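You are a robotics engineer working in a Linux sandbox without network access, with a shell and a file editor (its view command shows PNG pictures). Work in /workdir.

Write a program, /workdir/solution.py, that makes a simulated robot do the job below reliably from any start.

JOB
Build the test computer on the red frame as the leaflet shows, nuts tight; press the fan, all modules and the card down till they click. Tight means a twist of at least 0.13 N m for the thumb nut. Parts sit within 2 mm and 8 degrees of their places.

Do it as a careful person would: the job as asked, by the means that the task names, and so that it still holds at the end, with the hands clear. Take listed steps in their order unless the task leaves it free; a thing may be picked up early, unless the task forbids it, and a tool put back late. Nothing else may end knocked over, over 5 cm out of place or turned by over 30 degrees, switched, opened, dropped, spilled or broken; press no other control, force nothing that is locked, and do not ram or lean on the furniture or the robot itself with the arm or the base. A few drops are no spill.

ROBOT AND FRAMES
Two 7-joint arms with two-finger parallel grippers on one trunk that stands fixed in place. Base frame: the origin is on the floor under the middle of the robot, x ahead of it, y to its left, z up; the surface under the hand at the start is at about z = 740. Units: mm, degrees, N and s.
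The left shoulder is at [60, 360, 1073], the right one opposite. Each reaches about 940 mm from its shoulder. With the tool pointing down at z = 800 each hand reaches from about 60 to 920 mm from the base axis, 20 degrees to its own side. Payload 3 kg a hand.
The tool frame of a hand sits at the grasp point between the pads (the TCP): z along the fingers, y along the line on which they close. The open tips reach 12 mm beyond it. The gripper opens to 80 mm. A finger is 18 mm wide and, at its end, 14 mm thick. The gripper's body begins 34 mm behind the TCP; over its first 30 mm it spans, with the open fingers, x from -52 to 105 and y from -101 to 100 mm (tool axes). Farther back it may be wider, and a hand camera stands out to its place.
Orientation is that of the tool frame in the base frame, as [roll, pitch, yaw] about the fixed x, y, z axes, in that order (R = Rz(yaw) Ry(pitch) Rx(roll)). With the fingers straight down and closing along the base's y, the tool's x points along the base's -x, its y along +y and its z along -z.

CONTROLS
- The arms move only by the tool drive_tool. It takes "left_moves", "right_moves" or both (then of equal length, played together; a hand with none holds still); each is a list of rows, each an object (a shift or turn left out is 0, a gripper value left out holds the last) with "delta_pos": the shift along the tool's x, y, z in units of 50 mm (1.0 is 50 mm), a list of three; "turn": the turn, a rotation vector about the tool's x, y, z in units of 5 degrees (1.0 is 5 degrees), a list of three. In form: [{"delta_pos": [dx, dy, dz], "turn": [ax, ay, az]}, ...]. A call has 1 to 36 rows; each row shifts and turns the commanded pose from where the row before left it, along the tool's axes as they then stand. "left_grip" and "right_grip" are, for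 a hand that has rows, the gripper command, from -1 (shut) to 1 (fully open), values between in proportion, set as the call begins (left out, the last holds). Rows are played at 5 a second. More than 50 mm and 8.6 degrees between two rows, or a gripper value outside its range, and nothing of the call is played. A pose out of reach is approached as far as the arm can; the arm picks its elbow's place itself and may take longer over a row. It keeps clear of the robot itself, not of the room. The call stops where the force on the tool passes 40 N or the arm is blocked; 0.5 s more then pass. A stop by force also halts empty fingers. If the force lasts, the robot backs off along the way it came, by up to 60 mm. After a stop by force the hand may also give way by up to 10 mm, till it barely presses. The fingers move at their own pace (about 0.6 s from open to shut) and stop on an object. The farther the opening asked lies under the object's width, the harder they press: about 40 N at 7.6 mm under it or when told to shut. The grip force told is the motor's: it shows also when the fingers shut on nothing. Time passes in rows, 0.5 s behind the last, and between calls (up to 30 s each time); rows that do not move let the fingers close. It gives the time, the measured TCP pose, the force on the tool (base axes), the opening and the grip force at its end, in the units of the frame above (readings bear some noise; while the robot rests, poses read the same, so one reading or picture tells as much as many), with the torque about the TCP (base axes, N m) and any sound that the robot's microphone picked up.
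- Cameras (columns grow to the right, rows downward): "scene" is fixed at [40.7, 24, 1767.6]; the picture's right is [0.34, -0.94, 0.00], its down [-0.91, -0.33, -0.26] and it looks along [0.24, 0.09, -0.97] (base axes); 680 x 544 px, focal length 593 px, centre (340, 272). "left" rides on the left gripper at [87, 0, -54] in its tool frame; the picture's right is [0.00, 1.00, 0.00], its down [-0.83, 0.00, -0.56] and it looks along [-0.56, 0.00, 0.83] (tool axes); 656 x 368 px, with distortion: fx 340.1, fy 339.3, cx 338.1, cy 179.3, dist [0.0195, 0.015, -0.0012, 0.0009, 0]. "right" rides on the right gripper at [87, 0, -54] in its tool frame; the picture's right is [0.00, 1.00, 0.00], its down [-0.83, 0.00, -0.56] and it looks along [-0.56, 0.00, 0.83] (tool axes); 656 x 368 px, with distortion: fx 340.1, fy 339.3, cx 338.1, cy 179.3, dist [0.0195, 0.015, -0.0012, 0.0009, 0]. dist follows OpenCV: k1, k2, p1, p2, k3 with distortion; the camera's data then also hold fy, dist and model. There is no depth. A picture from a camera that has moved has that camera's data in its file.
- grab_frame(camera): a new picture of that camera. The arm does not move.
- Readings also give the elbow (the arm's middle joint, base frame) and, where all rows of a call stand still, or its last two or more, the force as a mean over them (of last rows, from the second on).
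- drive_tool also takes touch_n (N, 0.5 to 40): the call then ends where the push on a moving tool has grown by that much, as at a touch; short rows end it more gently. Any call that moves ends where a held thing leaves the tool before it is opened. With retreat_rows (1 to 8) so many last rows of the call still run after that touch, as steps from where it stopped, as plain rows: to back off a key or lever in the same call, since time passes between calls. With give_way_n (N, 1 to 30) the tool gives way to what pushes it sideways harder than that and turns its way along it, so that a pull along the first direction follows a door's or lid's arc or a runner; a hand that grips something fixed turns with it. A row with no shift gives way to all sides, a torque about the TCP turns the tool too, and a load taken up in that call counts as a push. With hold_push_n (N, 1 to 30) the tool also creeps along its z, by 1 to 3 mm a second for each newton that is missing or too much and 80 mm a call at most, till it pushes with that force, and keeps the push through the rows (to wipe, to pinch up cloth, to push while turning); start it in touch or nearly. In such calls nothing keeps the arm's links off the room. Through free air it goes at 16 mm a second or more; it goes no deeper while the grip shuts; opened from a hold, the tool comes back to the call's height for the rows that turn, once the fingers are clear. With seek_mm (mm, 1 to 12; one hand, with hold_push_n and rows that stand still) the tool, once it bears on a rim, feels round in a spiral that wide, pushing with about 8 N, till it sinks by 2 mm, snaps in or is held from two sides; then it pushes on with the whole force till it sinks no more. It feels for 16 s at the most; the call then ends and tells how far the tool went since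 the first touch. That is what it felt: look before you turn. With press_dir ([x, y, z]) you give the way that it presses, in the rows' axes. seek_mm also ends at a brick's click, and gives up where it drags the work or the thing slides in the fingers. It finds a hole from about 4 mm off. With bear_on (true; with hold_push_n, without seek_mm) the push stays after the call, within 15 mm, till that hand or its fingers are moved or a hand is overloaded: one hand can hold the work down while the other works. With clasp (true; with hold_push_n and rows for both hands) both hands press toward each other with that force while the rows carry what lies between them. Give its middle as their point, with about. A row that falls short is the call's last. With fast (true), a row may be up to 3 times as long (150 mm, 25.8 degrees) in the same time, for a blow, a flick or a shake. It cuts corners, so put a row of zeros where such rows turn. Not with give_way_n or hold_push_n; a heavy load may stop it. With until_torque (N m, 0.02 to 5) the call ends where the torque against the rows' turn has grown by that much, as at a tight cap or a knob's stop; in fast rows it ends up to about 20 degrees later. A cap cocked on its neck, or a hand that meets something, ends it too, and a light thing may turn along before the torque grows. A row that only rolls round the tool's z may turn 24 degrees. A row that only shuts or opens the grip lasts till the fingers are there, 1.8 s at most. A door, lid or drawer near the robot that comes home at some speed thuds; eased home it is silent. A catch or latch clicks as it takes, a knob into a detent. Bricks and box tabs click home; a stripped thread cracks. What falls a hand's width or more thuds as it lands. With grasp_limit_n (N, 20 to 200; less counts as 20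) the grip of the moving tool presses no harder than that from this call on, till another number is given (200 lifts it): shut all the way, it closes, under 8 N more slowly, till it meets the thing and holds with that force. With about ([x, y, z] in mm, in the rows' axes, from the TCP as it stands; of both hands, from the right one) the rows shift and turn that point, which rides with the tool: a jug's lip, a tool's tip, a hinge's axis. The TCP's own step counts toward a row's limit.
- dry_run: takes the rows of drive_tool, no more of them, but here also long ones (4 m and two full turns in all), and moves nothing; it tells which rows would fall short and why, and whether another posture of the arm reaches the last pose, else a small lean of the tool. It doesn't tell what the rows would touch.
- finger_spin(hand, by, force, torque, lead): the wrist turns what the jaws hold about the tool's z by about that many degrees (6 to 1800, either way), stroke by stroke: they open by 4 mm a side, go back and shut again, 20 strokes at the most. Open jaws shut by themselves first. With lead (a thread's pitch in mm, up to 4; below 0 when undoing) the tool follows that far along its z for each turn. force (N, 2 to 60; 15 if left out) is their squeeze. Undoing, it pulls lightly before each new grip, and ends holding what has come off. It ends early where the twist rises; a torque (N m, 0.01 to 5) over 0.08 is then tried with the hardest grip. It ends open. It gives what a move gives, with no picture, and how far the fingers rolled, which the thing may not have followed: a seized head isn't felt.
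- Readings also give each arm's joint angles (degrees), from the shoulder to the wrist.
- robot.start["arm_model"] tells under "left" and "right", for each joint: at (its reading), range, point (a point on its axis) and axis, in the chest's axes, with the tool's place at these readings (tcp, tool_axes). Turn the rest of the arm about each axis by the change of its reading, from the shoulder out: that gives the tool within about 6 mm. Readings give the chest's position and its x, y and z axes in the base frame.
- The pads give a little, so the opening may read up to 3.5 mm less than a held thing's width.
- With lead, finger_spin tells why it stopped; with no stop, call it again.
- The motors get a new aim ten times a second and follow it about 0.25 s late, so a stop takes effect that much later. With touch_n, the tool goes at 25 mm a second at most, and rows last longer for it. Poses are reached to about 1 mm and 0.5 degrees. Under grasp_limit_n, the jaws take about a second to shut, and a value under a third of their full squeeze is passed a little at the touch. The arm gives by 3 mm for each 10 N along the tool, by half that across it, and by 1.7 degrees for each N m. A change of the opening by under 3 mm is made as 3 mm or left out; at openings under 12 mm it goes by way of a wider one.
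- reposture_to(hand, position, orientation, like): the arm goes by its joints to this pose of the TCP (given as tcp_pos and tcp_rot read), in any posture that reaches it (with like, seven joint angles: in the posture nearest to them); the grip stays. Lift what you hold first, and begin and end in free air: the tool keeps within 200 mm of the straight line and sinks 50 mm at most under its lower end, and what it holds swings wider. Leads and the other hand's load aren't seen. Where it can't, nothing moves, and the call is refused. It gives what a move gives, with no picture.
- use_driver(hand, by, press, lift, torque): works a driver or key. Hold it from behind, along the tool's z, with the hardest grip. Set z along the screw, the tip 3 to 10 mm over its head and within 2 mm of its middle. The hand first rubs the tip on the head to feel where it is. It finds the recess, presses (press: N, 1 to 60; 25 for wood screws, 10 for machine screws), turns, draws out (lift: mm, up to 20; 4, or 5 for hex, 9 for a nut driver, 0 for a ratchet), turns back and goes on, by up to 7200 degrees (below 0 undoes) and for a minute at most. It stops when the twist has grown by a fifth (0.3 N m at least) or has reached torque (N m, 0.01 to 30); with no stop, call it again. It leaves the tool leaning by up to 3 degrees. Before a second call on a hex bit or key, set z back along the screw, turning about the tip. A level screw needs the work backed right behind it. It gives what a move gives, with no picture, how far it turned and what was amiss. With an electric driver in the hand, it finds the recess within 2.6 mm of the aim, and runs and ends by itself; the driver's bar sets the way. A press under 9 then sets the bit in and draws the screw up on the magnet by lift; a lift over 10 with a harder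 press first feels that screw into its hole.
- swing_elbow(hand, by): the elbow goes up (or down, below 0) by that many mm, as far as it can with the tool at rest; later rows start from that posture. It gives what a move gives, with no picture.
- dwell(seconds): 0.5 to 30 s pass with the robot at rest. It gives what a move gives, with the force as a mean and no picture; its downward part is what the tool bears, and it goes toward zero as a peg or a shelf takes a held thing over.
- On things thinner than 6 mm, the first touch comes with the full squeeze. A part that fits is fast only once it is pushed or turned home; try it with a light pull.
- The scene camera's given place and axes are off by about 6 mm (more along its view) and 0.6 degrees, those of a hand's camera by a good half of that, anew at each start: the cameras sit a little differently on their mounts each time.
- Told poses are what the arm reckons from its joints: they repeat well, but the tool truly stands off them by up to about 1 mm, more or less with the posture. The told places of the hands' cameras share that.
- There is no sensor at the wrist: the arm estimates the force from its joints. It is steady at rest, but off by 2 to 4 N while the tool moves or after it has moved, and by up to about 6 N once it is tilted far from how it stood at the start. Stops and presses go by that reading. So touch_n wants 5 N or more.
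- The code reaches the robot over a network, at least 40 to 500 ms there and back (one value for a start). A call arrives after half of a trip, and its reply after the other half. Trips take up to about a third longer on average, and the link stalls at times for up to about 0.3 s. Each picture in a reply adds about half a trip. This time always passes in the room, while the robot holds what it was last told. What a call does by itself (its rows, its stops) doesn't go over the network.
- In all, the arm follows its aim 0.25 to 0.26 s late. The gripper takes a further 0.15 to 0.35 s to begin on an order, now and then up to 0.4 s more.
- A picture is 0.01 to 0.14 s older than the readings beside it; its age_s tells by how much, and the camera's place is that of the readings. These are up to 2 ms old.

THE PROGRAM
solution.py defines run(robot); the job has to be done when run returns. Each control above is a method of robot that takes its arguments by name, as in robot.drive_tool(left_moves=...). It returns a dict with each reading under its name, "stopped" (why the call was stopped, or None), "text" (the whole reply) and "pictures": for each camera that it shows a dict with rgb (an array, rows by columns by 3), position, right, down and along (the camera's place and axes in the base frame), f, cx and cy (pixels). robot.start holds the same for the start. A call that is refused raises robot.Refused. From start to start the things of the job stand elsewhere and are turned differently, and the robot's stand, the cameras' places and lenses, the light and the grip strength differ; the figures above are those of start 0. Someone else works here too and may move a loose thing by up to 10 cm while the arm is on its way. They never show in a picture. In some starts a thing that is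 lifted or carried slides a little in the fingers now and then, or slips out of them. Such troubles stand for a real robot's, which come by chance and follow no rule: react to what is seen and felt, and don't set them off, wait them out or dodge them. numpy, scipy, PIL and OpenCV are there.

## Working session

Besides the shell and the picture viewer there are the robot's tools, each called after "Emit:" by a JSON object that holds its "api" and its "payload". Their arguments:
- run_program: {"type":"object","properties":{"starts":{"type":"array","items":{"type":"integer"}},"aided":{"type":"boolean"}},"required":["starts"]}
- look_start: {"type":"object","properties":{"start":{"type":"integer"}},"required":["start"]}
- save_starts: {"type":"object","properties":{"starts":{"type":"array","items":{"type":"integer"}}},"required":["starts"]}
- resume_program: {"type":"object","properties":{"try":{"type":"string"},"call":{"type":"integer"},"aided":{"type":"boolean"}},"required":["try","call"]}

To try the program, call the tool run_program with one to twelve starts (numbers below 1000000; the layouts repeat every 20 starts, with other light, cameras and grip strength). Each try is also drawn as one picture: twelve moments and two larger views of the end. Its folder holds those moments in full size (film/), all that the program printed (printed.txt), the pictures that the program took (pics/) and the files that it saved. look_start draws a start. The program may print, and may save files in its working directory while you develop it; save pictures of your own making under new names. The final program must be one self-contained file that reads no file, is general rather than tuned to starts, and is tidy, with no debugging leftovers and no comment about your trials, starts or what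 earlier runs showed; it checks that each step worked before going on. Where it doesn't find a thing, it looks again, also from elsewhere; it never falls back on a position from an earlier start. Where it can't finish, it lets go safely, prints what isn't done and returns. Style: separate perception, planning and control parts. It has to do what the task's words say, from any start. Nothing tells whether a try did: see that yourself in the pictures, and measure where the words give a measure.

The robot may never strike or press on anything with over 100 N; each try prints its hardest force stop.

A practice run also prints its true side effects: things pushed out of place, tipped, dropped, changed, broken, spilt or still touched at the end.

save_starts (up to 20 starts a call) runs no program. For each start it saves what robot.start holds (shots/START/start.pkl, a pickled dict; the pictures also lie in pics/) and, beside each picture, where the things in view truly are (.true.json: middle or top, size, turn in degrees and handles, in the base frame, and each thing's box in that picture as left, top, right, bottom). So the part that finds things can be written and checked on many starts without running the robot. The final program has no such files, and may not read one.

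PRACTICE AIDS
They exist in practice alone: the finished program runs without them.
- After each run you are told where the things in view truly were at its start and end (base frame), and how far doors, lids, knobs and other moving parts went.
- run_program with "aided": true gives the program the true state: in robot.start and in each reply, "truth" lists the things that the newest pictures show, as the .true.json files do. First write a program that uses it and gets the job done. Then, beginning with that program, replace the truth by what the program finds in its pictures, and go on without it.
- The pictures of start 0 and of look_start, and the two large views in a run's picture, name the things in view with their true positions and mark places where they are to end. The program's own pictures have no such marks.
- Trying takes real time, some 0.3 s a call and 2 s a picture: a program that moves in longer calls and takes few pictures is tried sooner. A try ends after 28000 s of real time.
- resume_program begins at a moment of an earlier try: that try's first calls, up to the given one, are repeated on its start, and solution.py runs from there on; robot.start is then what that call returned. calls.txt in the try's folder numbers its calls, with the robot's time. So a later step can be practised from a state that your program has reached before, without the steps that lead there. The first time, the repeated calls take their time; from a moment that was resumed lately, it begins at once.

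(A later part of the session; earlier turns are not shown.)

Emit:
{"api": "run_program", "payload": {"starts": [120,127,132,133], "aided": true}}

```text
start 120: the program ran to its end; ended at 1398 s after 691 calls; force stops 7, the hardest at 52 N; side effects: none; picture: runs/034_start120/film.png
truly, at the start (base frame, mm): nylon spacer middle [277.0, 190.0, 754.0], turned -158.0 degrees; nylon spacer middle [220.0, 426.0, 746.0], turned -26.0 degrees; nylon spacer middle [230.0, 196.0, 746.0], turned 102.0 degrees; nylon spacer middle [331.0, 3.0, 754.0], turned 88.0 degrees; blue main board middle [443.0, 468.0, 772.0], turned 82.0 degrees; processor middle [291.0, 460.0, 757.0], turned -85.0 degrees; alloy heat sink middle [281.0, 353.0, 763.0], turned -19.0 degrees; test drive middle [466.0, -132.0, 783.0], turned -90.0 degrees; thumb nut middle [243.0, 474.0, 755.0], turned 38.0 degrees; thumb nut middle [242.0, -154.0, 755.0], turned 40.0 degrees; thumb nut middle [305.0, 79.0, 755.0], turned 171.0 degrees; thumb nut middle [225.0, -4.0, 747.0], turned -32.0 degrees; cooler fan middle [351.0, -208.0, 754.0], turned 4.0 degrees; green memory module middle [461.0, -30.0, 764.0], turned 0.0 degrees; green memory module middle [461.0, -76.0, 764.0], turned 0.0 degrees; power module middle [273.0, -88.0, 768.0], turned -90.0 degrees
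truly, at the end (base frame, mm): blue main board middle [409.0, 182.0, 785.0], turned -89.0 degrees; processor middle [291.0, 460.0, 757.0], turned -85.0 degrees; alloy heat sink middle [281.0, 353.0, 763.0], turned -19.0 degrees; test drive middle [410.0, 51.0, 793.0], turned -89.0 degrees; clock cell middle [364.0, 204.0, 781.0], turned -90.0 degrees; thumb nut middle [243.0, 474.0, 755.0], turned 38.0 degrees; thumb nut middle [242.0, -154.0, 755.0], turned 40.0 degrees; thumb nut middle [485.0, 261.0, 779.0], turned 158.0 degrees; thumb nut middle [331.0, 103.0, 779.0], turned -39.0 degrees; cooler fan middle [351.0, -208.0, 754.0], turned 4.0 degrees; green memory module middle [453.0, 182.0, 788.0], turned -89.0 degrees; green memory module middle [473.0, 183.0, 789.0], turned -89.0 degrees; power module middle [367.0, 129.0, 793.0], turned -89.0 degrees; network card middle [336.0, 196.0, 799.0], turned -89.0 degrees; yellow duster middle [435.0, -414.0, 762.0], its own corners [[488.0, -358.0, 741.0], [533.0, -444.0, 743.0], [403.0, -382.0, 792.0], [383.0, -339.0, 741.0]], 20% lying open; scrap tray middle [626.0, 685.0, 752.0], turned -90.0 degrees

start 127: the program crashed; ended at 635 s after 300 calls; force stops 0; side effects: none; picture: runs/034_start127/film.png
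truly, at the start (base frame, mm): nylon spacer middle [340.0, -105.0, 754.0], turned 21.0 degrees; nylon spacer middle [261.0, -132.0, 754.0], turned 140.0 degrees; nylon spacer middle [222.0, -123.0, 746.0], turned 2.0 degrees; nylon spacer middle [268.0, 163.0, 754.0], turned -91.0 degrees; blue main board middle [425.0, 366.0, 769.0], turned -93.0 degrees; processor middle [291.0, 360.0, 757.0], turned -85.0 degrees; alloy heat sink middle [283.0, 245.0, 763.0], turned 2.0 degrees; test drive middle [466.0, -232.0, 783.0], turned -90.0 degrees; clock cell middle [416.0, -275.0, 758.0], turned 0.0 degrees; thumb nut middle [566.0, -20.0, 749.0], turned 102.0 degrees; thumb nut middle [224.0, 32.0, 747.0], turned -38.0 degrees; thumb nut middle [248.0, -257.0, 755.0], turned -95.0 degrees; thumb nut middle [561.0, -313.0, 747.0], turned 158.0 degrees; cooler fan middle [321.0, -266.0, 755.0], turned -86.0 degrees; green memory module middle [461.0, -130.0, 764.0], turned 0.0 degrees; green memory module middle [461.0, -176.0, 764.0], turned 0.0 degrees
truly, at the end (base frame, mm): nylon spacer middle [347.0, 156.0, 764.0], turned 1.0 degrees; nylon spacer middle [503.0, 156.0, 764.0], turned -101.0 degrees; blue main board middle [426.0, 77.0, 785.0], turned -90.0 degrees; processor middle [291.0, 360.0, 757.0], turned -85.0 degrees; alloy heat sink middle [283.0, 245.0, 763.0], turned 2.0 degrees; test drive middle [466.0, -232.0, 783.0], turned -90.0 degrees; clock cell middle [456.0, 89.0, 773.0], turned -13.0 degrees; thumb nut middle [566.0, -20.0, 749.0], turned 102.0 degrees; thumb nut middle [503.0, 156.0, 779.0], turned -8.0 degrees; thumb nut middle [348.0, 0.0, 779.0], turned -112.0 degrees; thumb nut middle [561.0, -313.0, 747.0], turned 158.0 degrees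; cooler fan middle [321.0, -266.0, 755.0], turned -86.0 degrees; green memory module middle [461.0, -130.0, 764.0], turned 0.0 degrees; green memory module middle [461.0, -176.0, 764.0], turned 0.0 degrees; power module middle [273.0, -188.0, 768.0], turned -90.0 degrees; network card middle [267.0, -24.0, 753.0], turned 68.0 degrees
Traceback (most recent call last):
  File "solution.py", line 2618, in run
    b=Builder(Count(robot,st));G['b']=b;b.build();log('END real %d'%(time.time()-G['t0']))
                                        ~~~~~~~^^
  File "solution.py", line 2340, in build
    self.do(steps[0])
    ~~~~~~~^^^^^^^^^^
  File "solution.py", line 2485, in <lambda>
    w=lambda *a,**k:h(f,*a,**k)
                    ~^^^^^^^^^^
  File "solution.py", line 2604, in _
    try: return f(s,step)
                ~^^^^^^^^
  File "solution.py", line 2353, in do
    if self.advance(step, attempt):
       ~~~~~~~~~~~~^^^^^^^^^^^^^^^
  File "solution.py", line 2485, in <lambda>
    w=lambda *a,**k:h(f,*a,**k)
                    ~^^^^^^^^^^
  File "solution.py", line 2567, in _
    try: return f(s,step,attempt)
                ~^^^^^^^^^^^^^^^^
  File "solution.py", line 2365, in advance
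    if not self.fitter.put(arm, step):
           ~~~~~~~~~~~~~~~^^^^^^^^^^^
  File "solution.py", line 2485, in <lambda>
    w=lambda *a,**k:h(f,*a,**k)
                    ~^^^^^^^^^^
  File "solution.py", line 2626, in _
    return f(s,arm,step)
  File "solution.py", line 2164, in put
    if cost == np.inf or not self.enter(arm, step, alike):
                             ~~~~~~~~~~^^^^^^^^^^^^^^^^^^
  File "solution.py", line 2204, in enter
    shots = self.sight(arm, step, [])
  File "solution.py", line 2189, in sight
    shots = [*shots, self.handler.watch(arm)]
                     ~~~~~~~~~~~~~~~~~~^^^^^
  File "solution.py", line 2065, in watch
    shot, before = arm.look(), arm.held.cloud
                               ^^^^^^^^^^^^^^
AttributeError: 'NoneType' object has no attribute 'cloud'

start 132: the program crashed; ended at 238 s after 128 calls; force stops 0; side effects: none; picture: runs/034_start132/film.png
truly, at the start (base frame, mm): nylon spacer middle [303.0, -155.0, 754.0], turned -7.0 degrees; nylon spacer middle [542.0, 28.0, 754.0], turned 2.0 degrees; nylon spacer middle [222.0, 173.0, 746.0], turned 175.0 degrees; nylon spacer middle [434.0, 96.0, 754.0], turned 31.0 degrees; blue main board middle [487.0, 246.0, 770.0], turned 2.0 degrees; processor middle [291.0, 260.0, 757.0], turned -85.0 degrees; alloy heat sink middle [310.0, 188.0, 763.0], turned -7.0 degrees; test drive middle [466.0, -332.0, 783.0], turned -90.0 degrees; clock cell middle [416.0, -375.0, 758.0], turned 0.0 degrees; thumb nut middle [288.0, -189.0, 755.0], turned -163.0 degrees; thumb nut middle [366.0, -290.0, 755.0], turned -178.0 degrees; thumb nut middle [305.0, 86.0, 755.0], turned 148.0 degrees; thumb nut middle [340.0, -202.0, 755.0], turned 116.0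 degrees; cooler fan middle [349.0, -349.0, 755.0], turned 169.0 degrees; green memory module middle [461.0, -230.0, 764.0], turned 0.0 degrees; green memory module middle [461.0, -276.0, 764.0], turned 0.0 degrees
truly, at the end (base frame, mm): nylon spacer middle [348.0, 56.0, 764.0], turned -19.0 degrees; nylon spacer middle [504.0, 56.0, 764.0], turned 5.0 degrees; nylon spacer middle [348.0, -101.0, 764.0], turned -179.0 degrees; nylon spacer middle [504.0, -100.0, 764.0], turned 20.0 degrees; blue main board middle [504.0, 218.0, 770.0], turned -14.0 degrees; processor middle [291.0, 260.0, 757.0], turned -85.0 degrees; alloy heat sink middle [310.0, 188.0, 763.0], turned -7.0 degrees; test drive middle [466.0, -332.0, 783.0], turned -90.0 degrees; clock cell middle [416.0, -375.0, 758.0], turned 0.0 degrees; thumb nut middle [288.0, -189.0, 755.0], turned -163.0 degrees; thumb nut middle [366.0, -290.0, 755.0], turned -178.0 degrees; thumb nut middle [305.0, 86.0, 755.0], turned 148.0 degrees; thumb nut middle [340.0, -202.0, 755.0], turned 116.0 degrees; cooler fan middle [349.0, -349.0, 755.0], turned 169.0 degrees; green memory module middle [461.0, -230.0, 764.0], turned 0.0 degrees; green memory module middle [461.0, -276.0, 764.0], turned 0.0 degrees
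Traceback (most recent call last):
  File "solution.py", line 2618, in run
    b=Builder(Count(robot,st));G['b']=b;b.build();log('END real %d'%(time.time()-G['t0']))
                                        ~~~~~~~^^
  File "solution.py", line 2340, in build
    self.do(steps[0])
    ~~~~~~~^^^^^^^^^^
  File "solution.py", line 2485, in <lambda>
    w=lambda *a,**k:h(f,*a,**k)
                    ~^^^^^^^^^^
  File "solution.py", line 2604, in _
    try: return f(s,step)
                ~^^^^^^^^
  File "solution.py", line 2353, in do
    if self.advance(step, attempt):
       ~~~~~~~~~~~~^^^^^^^^^^^^^^^
  File "solution.py", line 2485, in <lambda>
    w=lambda *a,**k:h(f,*a,**k)
                    ~^^^^^^^^^^
  File "solution.py", line 2567, in _
    try: return f(s,step,attempt)
                ~^^^^^^^^^^^^^^^^
  File "solution.py", line 2365, in advance
    if not self.fitter.put(arm, step):
           ~~~~~~~~~~~~~~~^^^^^^^^^^^
  File "solution.py", line 2485, in <lambda>
    w=lambda *a,**k:h(f,*a,**k)
                    ~^^^^^^^^^^
  File "solution.py", line 2626, in _
    return f(s,arm,step)
  File "solution.py", line 2164, in put
    if cost == np.inf or not self.enter(arm, step, alike):
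                             ~~~~~~~~~~^^^^^^^^^^^^^^^^^^
  File "solution.py", line 2204, in enter
    shots = self.sight(arm, step, [])
  File "solution.py", line 2189, in sight
    shots = [*shots, self.handler.watch(arm)]
                     ~~~~~~~~~~~~~~~~~~^^^^^
  File "solution.py", line 2065, in watch
    shot, before = arm.look(), arm.held.cloud
                               ^^^^^^^^^^^^^^
AttributeError: 'NoneType' object has no attribute 'cloud'

start 133: the program crashed; ended at 256 s after 141 calls; force stops 0; side effects: none; picture: runs/034_start133/film.png
truly, at the start (base frame, mm): nylon spacer middle [299.0, -31.0, 754.0], turned -9.0 degrees; nylon spacer middle [544.0, 193.0, 754.0], turned -14.0 degrees; nylon spacer middle [361.0, 21.0, 754.0], turned 123.0 degrees; nylon spacer middle [394.0, 96.0, 754.0], turned -96.0 degrees; blue main board middle [453.0, 340.0, 763.0], turned 84.0 degrees; processor middle [341.0, 260.0, 757.0], turned -85.0 degrees; alloy heat sink middle [306.0, 191.0, 763.0], turned 14.0 degrees; test drive middle [516.0, -332.0, 783.0], turned -90.0 degrees; clock cell middle [466.0, -375.0, 758.0], turned 0.0 degrees; thumb nut middle [291.0, 253.0, 755.0], turned 53.0 degrees; thumb nut middle [293.0, -92.0, 755.0], turned -136.0 degrees; thumb nut middle [421.0, -229.0, 755.0], turned -174.0 degrees; thumb nut middle [339.0, 93.0, 755.0], turned 129.0 degrees; cooler fan middle [404.0, -387.0, 755.0], turned -86.0 degrees; green memory module middle [511.0, -230.0, 764.0], turned 0.0 degrees; green memory module middle [511.0, -276.0, 764.0], turned 0.0 degrees
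truly, at the end (base frame, mm): nylon spacer middle [554.0, -100.0, 764.0], turned 118.0 degrees; nylon spacer middle [398.0, -99.0, 764.0], turned -86.0 degrees; blue main board middle [478.0, 74.0, 789.0], turned -56.0 degrees; processor middle [341.0, 260.0, 757.0], turned -85.0 degrees; alloy heat sink middle [306.0, 191.0, 763.0], turned 14.0 degrees; test drive middle [516.0, -332.0, 783.0], turned -90.0 degrees; clock cell middle [466.0, -375.0, 758.0], turned 0.0 degrees; thumb nut middle [291.0, 253.0, 755.0], turned 53.0 degrees; thumb nut middle [293.0, -92.0, 755.0], turned -136.0 degrees; thumb nut middle [421.0, -229.0, 755.0], turned -174.0 degrees; thumb nut middle [339.0, 93.0, 755.0], turned 129.0 degrees; cooler fan middle [404.0, -387.0, 755.0], turned -86.0 degrees; green memory module middle [511.0, -230.0, 764.0], turned 0.0 degrees; green memory module middle [511.0, -276.0, 764.0], turned 0.0 degrees; power module middle [323.0, -288.0, 768.0], turned -90.0 degrees; network card middle [389.0, -275.0, 774.0], turned -90.0 degrees
Traceback (most recent call last):
  File "solution.py", line 2618, in run
    b=Builder(Count(robot,st));G['b']=b;b.build();log('END real %d'%(time.time()-G['t0']))
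                                        ~~~~~~~^^
  File "solution.py", line 2340, in build
    self.do(steps[0])
    ~~~~~~~^^^^^^^^^^
  File "solution.py", line 2485, in <lambda>
    w=lambda *a,**k:h(f,*a,**k)
                    ~^^^^^^^^^^
  File "solution.py", line 2604, in _
    try: return f(s,step)
                ~^^^^^^^^
  File "solution.py", line 2353, in do
    if self.advance(step, attempt):
       ~~~~~~~~~~~~^^^^^^^^^^^^^^^
  File "solution.py", line 2485, in <lambda>
    w=lambda *a,**k:h(f,*a,**k)
                    ~^^^^^^^^^^
  File "solution.py", line 2567, in _
    try: return f(s,step,attempt)
                ~^^^^^^^^^^^^^^^^
  File "solution.py", line 2365, in advance
    if not self.fitter.put(arm, step):
           ~~~~~~~~~~~~~~~^^^^^^^^^^^
  File "solution.py", line 2485, in <lambda>
    w=lambda *a,**k:h(f,*a,**k)
                    ~^^^^^^^^^^
  File "solution.py", line 2626, in _
    return f(s,arm,step)
  File "solution.py", line 2164, in put
    if cost == np.inf or not self.enter(arm, step, alike):
                             ~~~~~~~~~~^^^^^^^^^^^^^^^^^^
  File "solution.py", line 2204, in enter
    shots = self.sight(arm, step, [])
  File "solution.py", line 2189, in sight
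    shots = [*shots, self.handler.watch(arm)]
                     ~~~~~~~~~~~~~~~~~~^^^^^
  File "solution.py", line 2065, in watch
    shot, before = arm.look(), arm.held.cloud
                               ^^^^^^^^^^^^^^
AttributeError: 'NoneType' object has no attribute 'cloud'
```

```bash
cd /workdir; for s in 127 132 133; do echo "-- $s"; grep -v "^ *File\|^    \|Traceback\|~~~\|\^\^" runs/034_start$s/log.txt | tail -9 | cut -c1-230; done; dev/ov 034_start120 | cut -c1-260 | tail -50
```

```text
-- 127
 287  616   closed gap 1.9 [ 0.2 -0.2  0.5] F [-0.2 -0.7 -0.8]
 289  617   held 0.25 [ 0.1  0.1 -0.   0.  -0.1  0. ] [ 4.8  0.1 29.3] ends True
 289  617   EXAMINE firm True
 293  624   SEEK 0.74 0 [ 1.5  0.   0.5  0.   4.1 -0. ]
 294  624   held 0.53 [-1.  -0.1 -0.3 -0.1  0.2 -0. ] [ 5.3 -0.1 29.4] ends True
 294  624   examined False True True
 296  630   ! reposture_to ['heard: thud', 'stopped (left hand): the held thing left the tool; the commanded pose is now the measured one']
AttributeError: 'NoneType' object has no attribute 'cloud'

-- 132
 111  210   base frame 0.79 [-0.  -0.1  0.3 -0.1] total [-0.3 -1.3  0.6 -0.3]
 113  212   base frame 0.69 [-0.1  0.  -0.   0. ] total [-0.3 -1.3  0.6 -0.2]
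 113  212   take board [487.6 244.6 769.4] t4 left cost 0.7 lean 4 open 55  
 117  217   reloc board 0.64 [-0.5  0.4  0.3 -0.2  0.3 -0. ] t4 TRUE[-0.1  0.9  0.3] t4 y2.0
 119  221   reloc board 0.53 [-0.   0.1  0.1 -0.  -0.1  0. ] t4 TRUE[-0.1  0.8  0.2] t4 y2.0
 121  225   closed gap 41.8 [ 0.1 -0.1  0.2] F [ 0.5 -2.1  1.3]
 124  230   ! reposture_to ['heard: thud', 'stopped (left hand): the held thing left the tool; the commanded pose is now the measured one']
AttributeError: 'NoneType' object has no attribute 'cloud'

-- 133
 123  223   base frame 0.82 [ 1.  -0.4 -0.7  0.1] total [ 1.5  0.7 -0.9 -0.2]
 125  225   base frame 0.61 [-0.2 -0.   0.   0.1] total [ 1.2  0.6 -0.9 -0.1]
 125  225   take board [452.8 340.6 762.3] t4 left cost 0.9 lean 4 open 55  
 129  232   reloc board 0.66 [ 0.1 -0.3  0.4 -0.1 -0.1 -0.1] t4 TRUE[ 0.  -0.3  0.2] t5 y84.0
 131  235   reloc board 0.55 [ 0. -0. -0. -0. -0. -0.] t5 TRUE[-0.  -0.2  0.3] t5 y84.0
 134  240   closed gap 41.6 [ 0.3 -0.  -0.4] F [-1.1  0.1 -0.6]
 137  247   ! reposture_to ['stopped (left hand): the held thing left the tool; the commanded pose is now the measured one']
AttributeError: 'NoneType' object has no attribute 'cloud'

#### 034_start120

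[0 spac@20/33s][1 spac@53/111s]
    65  160   TROUBLE Lost something is in the way to the spacer
    70  165   REFUSED reposture_to it found no way there; nothing moved+++
[2 spac@101/242s]
   112  290   TROUBLE Trouble the left hand was stopped on its way+++
[3 spac@131/314s]
   142  334   TROUBLE Lost the fingers missed the spacer
[4 boar@185/420s][5 nut@216/474s][8 nut@263/613s][10 cell@309/744s][13 modu@340/798s][14 modu@401/889s]
   466  988   TROUBLE Trouble the memory module does not get fast
[15 driv@487/1015s][16 card@517/1068s]
   531 1097   REFUSED reposture_to it found no way there; nothing moved+
   568 1180   TROUBLE Trouble the right hand was stopped on its way
   596 1221   TROUBLE Lost the card does not sit in its seat
[17 modu@658/1342s]
   691 1398  END real 2476
```

```bash
cd /workdir && for d in runs/02[0-9]_* runs/03[0-24]_*; do [ -f $d/log.txt ] && { n=$(grep -c "closed gap" $d/log.txt); m=$(grep -c "left the tool" $d/log.txt); [ $n -gt 3 ] && echo -n "$(basename $d | sed 's/_start/:/') $m/$n  "; }; done; echo; grep -B3 "left the tool" runs/0[23]*/log.txt | grep -v "^--" | grep "left the tool\|closed" | cut -c6-170; sed -n '/step 1 /,/step 4/p' runs/034_start120/log.txt | cut -c1-220 | head -90
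```

```text
020:6 0/5  021:37 0/18  024:37 0/14  027:44 2/28  027:46 0/12  027:49 1/18  031:122 0/18  031:126 0/19  031:133 1/17  032:120 0/4  032:127 0/25  032:129 0/22  032:132 1/8  034:120 0/17  034:127 2/9  034:132 1/5  034:133 1/5  
027_start44/log.txt- 196  320   closed gap 17.6 [ 0.1 -0.   1.1] F [ 0.8 -0.1 -0.8]
027_start44/log.txt: 197  322   ! drive_tool ['stopped in row 6 (left hand): the held thing left the tool; the commanded pose is now the measured one']
027_start44/log.txt- 263  434   closed gap 17.6 [-0.1 -0.1  0.2] F [-1.1  0.4 -0.1]
027_start44/log.txt: 265  437   ! drive_tool ['stopped in row 4 (right hand): the held thing left the tool; the commanded pose is now the measured one']
027_start49/log.txt: 458  906   ! reposture_to ['heard: thud', 'stopped (left hand): the held thing left the tool; the commanded pose is now the measured one']
031_start133/log.txt: 633 1050   ! reposture_to ['heard: thud', 'stopped (right hand): the held thing left the tool; the commanded pose is now the measured one']
032_start132/log.txt: 278  680   ! drive_tool ['stopped in row 2 (right hand): the held thing left the tool; the commanded pose is now the measured one']
034_start127/log.txt- 140  255   closed gap 41.9 [ 0.3  0.  -0.1] F [-0.2  0.6  0.4]
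034_start127/log.txt: 142  258   ! drive_tool ['heard: thud', 'stopped in row 4 (left hand): the held thing left the tool; the commanded pose is now the measured one
034_start127/log.txt: 296  630   ! reposture_to ['heard: thud', 'stopped (left hand): the held thing left the tool; the commanded pose is now the measured one']
034_start132/log.txt- 121  225   closed gap 41.8 [ 0.1 -0.1  0.2] F [ 0.5 -2.1  1.3]
034_start132/log.txt: 124  230   ! reposture_to ['heard: thud', 'stopped (left hand): the held thing left the tool; the commanded pose is now the measured one']
034_start133/log.txt- 134  240   closed gap 41.6 [ 0.3 -0.  -0.4] F [-1.1  0.1 -0.6]
034_start133/log.txt: 137  247   ! reposture_to ['stopped (left hand): the held thing left the tool; the commanded pose is now the measured one']
  53  111  === step 1 spacer real 206
  53  111   take spacer [330.9   2.9 753.1] t0 left cost 0.8 lean 0 open 25  
  57  119   reloc spacer 0.25 [ 2.3  7.2 -0.  -9.9 89.6 -8.6] t89 TRUE[-59.3  27.9   0.9] t0 y100.0
  57  119   take spacer [220.3 426.4 745.1] t0 left cost 16.4 lean 29 open 25 rest 
  61  154   reloc spacer 0.73 [ 0.5  0.2 -0.   0.   0.   0. ] t0 TRUE[-0.8 -0.5  0.9] t0 y-26.0
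  63  157   reloc spacer 0.81 [ 0.3  0.1 -0.   0.   0.   0. ] t0 TRUE[-1.1 -0.7  0.9] t0 y-26.0
  64  159   ! drive_tool ['stopped in row 4 (left hand): the force on the tool passed its limit at 40 N (the readings are from after the stop); the commanded']
  65  160   closed gap 10.5 [14.9 -4.8 26.1] F [-2.5  1.4 -2.6]
  65  160   TROUBLE Lost something is in the way to the spacer
  70  165   REFUSED reposture_to it found no way there; nothing moved
  72  167   REFUSED reposture_to it found no way there; nothing moved
  74  169   REFUSED reposture_to it found no way there; nothing moved
  77  171   REFUSED reposture_to it found no way there; nothing moved
  80  175   stock - [] +  n 18
  80  175   take spacer [229.7 196.1 745.1] t0 right cost 19.6 lean 7 open 25  
  84  214   reloc spacer 0.77 [ 0.7 -0.1  0.   0.   0.   0. ] t0 TRUE[-0.4 -0.   0.9] t0 y102.0
  86  218   reloc spacer 0.62 [ 0.   0.1 -0.   0.   0.   0. ] t0 TRUE[-0.4 -0.1  0.9] t0 y102.0
  88  221   closed gap 10.1 [-0.   0.5  0.6] F [0.7 0.2 0.8]
  91  226   held 0.69 [-0.5 -0.  -0.5  0.  -0.2 -0. ] [ 0.4 -0.  14.6] 
  91  226   base frame 0.80 [ 0.5 -1.2 -0.2  0.2] total [ 0.8 -0.7  0.2  0.2]
  93  229   held 0.56 [ 0.1  0.  -0.1  0.  -0.2 -0. ] [ 0.5  0.  14.6] 
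  93  229   base frame 0.68 [ 0.2 -0.1 -0.2 -0. ] total [ 0.9 -0.8  0.1  0.1]
  95  235   touch_down 1 left 23.4 (-0.1 0.4|0.1 0.3 -0.14)  -> left 0.6 (0.2 0.8|0.3 0.1 -0.21) F[-1.  -2.3 12.5] gap 10.1
 101  242   base frame 0.80 [ 0.3 -0.2 -0.3 -0. ] total [ 1.2 -1.1 -0.2  0.1]
 101  242   sits True 0.63 [-0.3  0.5  0.7] t0.3 TRUE[-1.3  1.1  1.6] t0 y93.0
 101  242  === step 2 spacer real 518
 101  242   take spacer [221.1 426.7 745.1] t0 left cost 17.2 lean 29 open 18 rest 
 106  281   reloc spacer 0.74 [0.1 0.  0.  0.  0.  0. ] t0 TRUE[-1.2 -0.7  0.9] t0 y-26.0
 108  284   reloc spacer 0.83 [ 0.1 -0.1  0.   0.   0.   0. ] t0 TRUE[-1.4 -0.6  0.9] t0 y-26.0
 111  289   closed gap 10.5 [-0.3 -0.4  0. ] F [-1.9 -0.9 -0.2]
 112  290   ! drive_tool ["left hand out of reach, approached as far as the arm can: row 5 (row 5: the arm would meet the robot's body; short by 3.0 mm and 0"]
 112  290   TROUBLE Trouble the left hand was stopped on its way
 113  290   held 0.51 [0.3 0.  0.  0.  0.5 0. ] [-2.9  0.  13.6] 
 114  292   ! drive_tool ['left hand out of reach, approached as far as the arm can: row 1 (row 1: joint 4 at its end (1 is at the shoulder); short by 37.0 m']
 114  292   TROUBLE Trouble the left hand was stopped on its way
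 115  292   held 0.53 [ 0.1 -0.  -0.  -0.   0.  -0. ] [-2.8  0.  13.6] 
 116  293   ! drive_tool ['left hand out of reach, approached as far as the arm can: row 1 (row 1: joint 4 at its end (1 is at the shoulder); short by 30.0 m']
 116  293   TROUBLE Trouble the left hand was stopped on its way
 117  293   held 0.50 [ 0.  0. -0. -0. -0. -0.] [-2.7  0.  13.5] 
 118  294   ! drive_tool ['left hand out of reach, approached as far as the arm can: row 1 (row 1: joint 4 at its end (1 is at the shoulder); short by 32.0 m']
 118  294   TROUBLE Trouble the left hand was stopped on its way
 119  294   held 0.48 [ 0.  0. -0.  0.  0.  0.] [-2.7  0.  13.5] 
 123  300   held 0.68 [ 0.1 -0.  -0.1 -0.   0.3 -0. ] [-2.6  0.  13.5] 
 123  300   base frame 0.66 [-0.2  1.3 -0.  -0. ] total [ 1.   0.3 -0.3  0.1]
 125  304   held 0.63 [ 0.1  0.  -0.1 -0.   0.1 -0. ] [-2.5  0.  13.4] 
 125  304   base frame 0.59 [-0.2 -0.6  0.  -0.2] total [ 0.8 -0.4 -0.2 -0.1]
 127  309   touch_down 1 left 23.4 (0.2 0.2|0.1 -0.3 0.11)  -> left 0.2 (-0.4 -0.0|0.1 -0.3 0.11) F[-2.3 -1.4 -3.3] gap 10.5
 131  314   base frame 0.70 [ 0.2  0.7 -0.1  0.2] total [ 1.1  0.3 -0.3  0.1]
 131  314   sits True 0.79 [-0.6 -0.2  0.6] t0.1 TRUE[-0.8 -0.   0.8] t0 y-42.0
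 131  314  === step 3 spacer real 610
 131  314   take spacer [333.3  10.1 753.1] t89 left cost 22.1 lean 0 open 25 rest 
 135  323   reloc spacer 0.28 [ 2.   4.9 -0.   0.  -0.  -2.8] t89 TRUE[-61.2  23.    0.9] t0 y100.0
 137  327   reloc spacer 0.28 [ 0.2 -0.2  0.   0.   0.   0.7] t90 TRUE[-61.4  23.1   0.9] t0 y100.0
 142  334   closed gap 0.0 [-0.4 -0.2 24.8] F [ 0.7 -0.8 -0.4]
 142  334   TROUBLE Lost the fingers missed the spacer
 148  342   stock - [] +  n 18
 148  342   take spacer [335.4  14.9 753.1] t90 right cost 22.6 lean 0 open 25 rest 
 152  357   reloc spacer 0.30 [-0.1  2.3 -0.  -0.  -0.  -2.1] t89 TRUE[-61.3  20.8   0.9] t0 y100.0
 152  357   take spacer [335.3  17.2 753.1] t89 right cost 24.9 lean 22 open 25 rest 
 156  368   reloc spacer 0.26 [-0.  11.8 -1.   0.   0.4  1.2] t90 TRUE[-61.2   9.1   1.8] t0 y100.0
 164  384   stock - ['spacer'] + spacer(274,37 t0 s74) n 18
 164  384   take spacer [274.2  37.3 753.1] t0 right cost 0.8 lean 0 open 25  
 167  393   reloc spacer 0.79 [-0.1  1.1 -0.   0.   0.   0. ] t0 TRUE[-0.1 -0.4  0.9] t0 y100.0
 169  397   reloc spacer 0.48 [ 0.   0.1 -0.   0.   0.   0. ] t0 TRUE[-0.1 -0.6  0.9] t0 y100.0
 171  400   closed gap 10.9 [-0.   0.1  0.5] F [ 1.5  0.9 -1. ]
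 174  403   held 0.68 [-0.4  0.  -0.5 -0.   0.1 -0. ] [-0.2  0.   8.5] 
 174  403   base frame 0.82 [-0.9 -0.1  0.4 -0.1] total [0.2 0.3 0.  0. ]
 176  407   held 0.69 [ 0.3 -0.  -0.2 -0.   0.1 -0. ] [0.1 0.  8.3] 
 176  407   base frame 0.64 [ 0.6 -0.   0.3 -0.5] total [ 0.9  0.3  0.3 -0.4]
 180  414   touch_down 1 left 22.9 (-0.0 -0.1|-0.2 -0.2 -0.07)  -> left -0.1 (0.3 0.3|-0.2 -0.1 -0.07) F[-0.2 -2.7 12.1] gap 10.9
 185  420   base frame 0.83 [-1.   0.1 -0.   0.5] total [-0.1  0.4  0.3  0. ]
 185  420   sits True 0.75 [ 0.8 -0.1  0.9] t0.1 TRUE[ 1.2 -0.2  0.8] t0 y87.0
 185  420  === step 4 board real 726
```

```bash
cd /workdir && for r in 032_start127 034_start127 032_start132 034_start132 031_start133 034_start133 034_start120; do echo "-- $r"; sed -n '/take board/,/step 5/p' runs/$r/log.txt | head -14 | grep -v "base \|sits" | cut -c1-190; done; cat runs/034_start132/printed.txt | head -5; ls runs/034_start132/film | head -20
```

```text
-- 032_start127
 124  224   take board [425.2 365.7 769.1] t8 left cost 1.1 lean 8 open 55  
 128  228   reloc board 0.65 [ 0.5  0.1 -0.9 -0.1 -0.1 -0. ] t9 TRUE[-0.7  0.2  0.7] t9 y-93.0
 130  232   reloc board 0.39 [-0.   0.   0.2  0.   0.1 -0. ] t9 TRUE[-0.7  0.1  0.5] t9 y-93.0
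 132  236   closed gap 41.9 [ 0.2 -0.2  0.3] F [-0.7  0.7  0.2]
 137  244   held 0.47 [ 0.1  0.1 -0.4 -0.4  0.1  0.2] [ 9.4 -9.9 13.4]
 139  247   held 0.47 [-0.   0.  -0.  -0.  -0.1  0. ] [ 9.3 -9.9 13.4]
 147  257   touch_down 1 left 11.5 (0.1 -0.5|0.1 0.2 0.14)  -> left 0.5 (0.7 -0.4|0.1 0.2 0.04) F[-0.3  0.9 -1.7] gap 41.9
 151  261  === step 5 thumb nut real 296
-- 034_start127
 132  242   take board [425.6 365.8 768.7] t8 left cost 1.1 lean 8 open 55  
 136  247   reloc board 0.67 [ 0.1 -0.1  0.  -0.1  0.   0. ] t9 TRUE[-0.7  0.3  0.3] t9 y-93.0
 138  251   reloc board 0.51 [-0.   0.   0.1  0.1  0.1 -0. ] t8 TRUE[-0.7  0.3  0.2] t9 y-93.0
 140  255   closed gap 41.9 [ 0.3  0.  -0.1] F [-0.2  0.6  0.4]
 142  258   ! drive_tool ['heard: thud', 'stopped in row 4 (left hand): the held thing left the tool; the commanded pose is now the measured one']
 142  258   TROUBLE Lost the board is no longer in the hand
 147  264   stock - [] + board(428,361 t9 s78) n 18
 153  282   take board [428.8 361.5 769.6] t9 left cost 0.5 lean 9 open 55  
 157  287   reloc board 0.64 [-0.1  0.1 -0.1  0.  -0.   0. ] t9 TRUE[ 0.3  0.5 -0.5] t9 y-92.0
 159  291   reloc board 0.47 [ 0.  -0.   0.1  0.1  0.1  0. ] t9 TRUE[ 0.3  0.5 -0.6] t9 y-92.0
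 161  295   closed gap 41.9 [0.1 0.1 0.7] F [ 0.8 -0.2  4.1]
 166  302   held 0.48 [-0.2  0.1 -0.1 -0.3  0.   0.1] [ 8.9 -9.9 14.1] 
-- 032_start132
 126  219   take board [487.1 244.4 769.4] t4 left cost 0.7 lean 4 open 55  
 130  225   reloc board 0.65 [-0.   0.7  0.2  0.1  0.3 -0. ] t4 TRUE[-0.1  1.   0.4] t4 y2.0
 132  228   reloc board 0.53 [ 0.   0.   0.1 -0.  -0.   0. ] t4 TRUE[-0.2  1.   0.3] t4 y2.0
 134  232   closed gap 41.8 [-0.4  0.3  0.3] F [ 0.1 -1.3 -0.2]
 139  239   held 0.54 [ 0.1  0.2 -0.3 -0.2 -0.1 -0.1] [-9.3 10.2 13.5]
 141  242   held 0.53 [ 0.1  0.1 -0.  -0.   0.  -0. ] [-9.2 10.3 13.5]
 150  253   touch_down 1 left 10.6 (0.9 0.0|-0.2 0.3 -0.23)  -> left 0.1 (0.8 -1.1|0.0 0.2 -0.13) F[-3.4  0.1 10.1] gap 41.8
 152  256   ! drive_tool ['stopped in row 1 (left hand): the force on the tool passed its limit at 40 N (the readings are from after the stop); the commanded']
 155  258  === step 5 thumb nut real 303
-- 034_start132
 113  212   take board [487.6 244.6 769.4] t4 left cost 0.7 lean 4 open 55  
 117  217   reloc board 0.64 [-0.5  0.4  0.3 -0.2  0.3 -0. ] t4 TRUE[-0.1  0.9  0.3] t4 y2.0
 119  221   reloc board 0.53 [-0.   0.1  0.1 -0.  -0.1  0. ] t4 TRUE[-0.1  0.8  0.2] t4 y2.0
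 121  225   closed gap 41.8 [ 0.1 -0.1  0.2] F [ 0.5 -2.1  1.3]
 124  230   ! reposture_to ['heard: thud', 'stopped (left hand): the held thing left the tool; the commanded pose is now the measured one']
 128  238  Traceback (most recent call last):
  File "solution.py", line 2618, in run
    b=Builder(Count(robot,st));G['b']=b;b.build();log('END real %d'%(time.time()-G['t0']))
                                        ~~~~~~~^^
  File "solution.py", line 2340, in build
    self.do(steps[0])
    ~~~~~~~^^^^^^^^^^
  File "solution.py", line 2485, in <lambda>
    w=lambda *a,**k:h(f,*a,**k)
-- 031_start133
 136  235   take board [453.4 340.6 762.3] t4 left cost 0.9 lean 4 open 55  
 140  242   reloc board 0.65 [-0.2 -0.5  0.2 -0.1 -0.  -0. ] t4 TRUE[-0.2 -0.2  0.6] t5 y84.0
 142  245   reloc board 0.52 [-0.  -0.   0.1 -0.   0.  -0. ] t4 TRUE[-0.2 -0.2  0.5] t5 y84.0
 144  249   closed gap 41.6 [ 0.1  0.2 -0.2] F [-1.3  0.1  0.9]
 149  258   held 0.47 [ 0.3  0.1 -0.3 -0.4 -0.4 -0.3] [-8.6 10.1 13. ]
 151  260   held 0.48 [ 0.  -0.   0.  -0.1 -0.  -0.1] [-8.6 10.1 13. ]
 153  265   touch_down 1 left 11.9 (-0.3 -0.1|0.3 0.0 0.02)  -> left 0.7 (0.1 -0.1|-0.0 0.1 0.12) F[-0.8  0.  -3.9] gap 41.6
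 157  269  === step 9 processor real 322
 157  269   take processor [341.2 260.2 757.5] t2 left cost 3.8 lean 5 open 44  
 161  277   reloc processor 0.70 [-0.3 -1.1 -0.1  0.   0.  -0.6] t2 TRUE[ 0.1  0.9 -0.5] t0 y-85.0
 163  279   reloc processor 0.45 [-0.1 -0.  -0.1  0.   0.   0.2] t2 TRUE[ 0.2  0.9 -0.4] t0 y-85.0
 165  283   closed gap 36.2 [ 0.1  0.5 -0.2] F [ 2.6  0.4 -0.9]
-- 034_start133
 125  225   take board [452.8 340.6 762.3] t4 left cost 0.9 lean 4 open 55  
 129  232   reloc board 0.66 [ 0.1 -0.3  0.4 -0.1 -0.1 -0.1] t4 TRUE[ 0.  -0.3  0.2] t5 y84.0
 131  235   reloc board 0.55 [ 0. -0. -0. -0. -0. -0.] t5 TRUE[-0.  -0.2  0.3] t5 y84.0
 134  240   closed gap 41.6 [ 0.3 -0.  -0.4] F [-1.1  0.1 -0.6]
 137  247   ! reposture_to ['stopped (left hand): the held thing left the tool; the commanded pose is now the measured one']
 141  256  Traceback (most recent call last):
  File "solution.py", line 2618, in run
    b=Builder(Count(robot,st));G['b']=b;b.build();log('END real %d'%(time.time()-G['t0']))
                                        ~~~~~~~^^
  File "solution.py", line 2340, in build
    self.do(steps[0])
    ~~~~~~~^^^^^^^^^^
  File "solution.py", line 2485, in <lambda>
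    w=lambda *a,**k:h(f,*a,**k)
-- 034_start120
 192  434   take board [443.5 468.3 771.9] t5 left cost 1.6 lean 5 open 55  
 196  441   reloc board 0.65 [-0.1  0.4 -0.  -0.3 -0.  -0. ] t5 TRUE[-0.4 -0.7  0.1] t5 y82.0
 198  445   reloc board 0.54 [ 0.1  0.  -0.1  0.   0.   0. ] t5 TRUE[-0.5 -0.8  0.2] t5 y82.0
 200  449   closed gap 41.7 [-0.1 -0.1  0.6] F [0.1 0.4 0.1]
 205  459   held 0.54 [-0.1 -0.   0.3  0.1 -0.1  0.3] [-9.3 10.  14.3] 
 207  462   held 0.56 [ 0.1  0.2 -0.1  0.1  0.   0.1] [-9.2 10.1 14.2] 
 212  470   touch_down 1 left 11.2 (0.4 0.2|0.0 -0.4 0.02)  -> left 0.2 (0.1 0.2|0.0 -0.1 0.02) F[-0.4  1.7 -1.4] gap 41.7
 216  474  === step 5 thumb nut real 785
Traceback (most recent call last):
00_0s.png
01_13s.png
02_61s.png
03_72s.png
04_90s.png
05_102s.png
06_129s.png
07_146s.png
08_171s.png
09_191s.png
10_225s.png
11_238s.png
```

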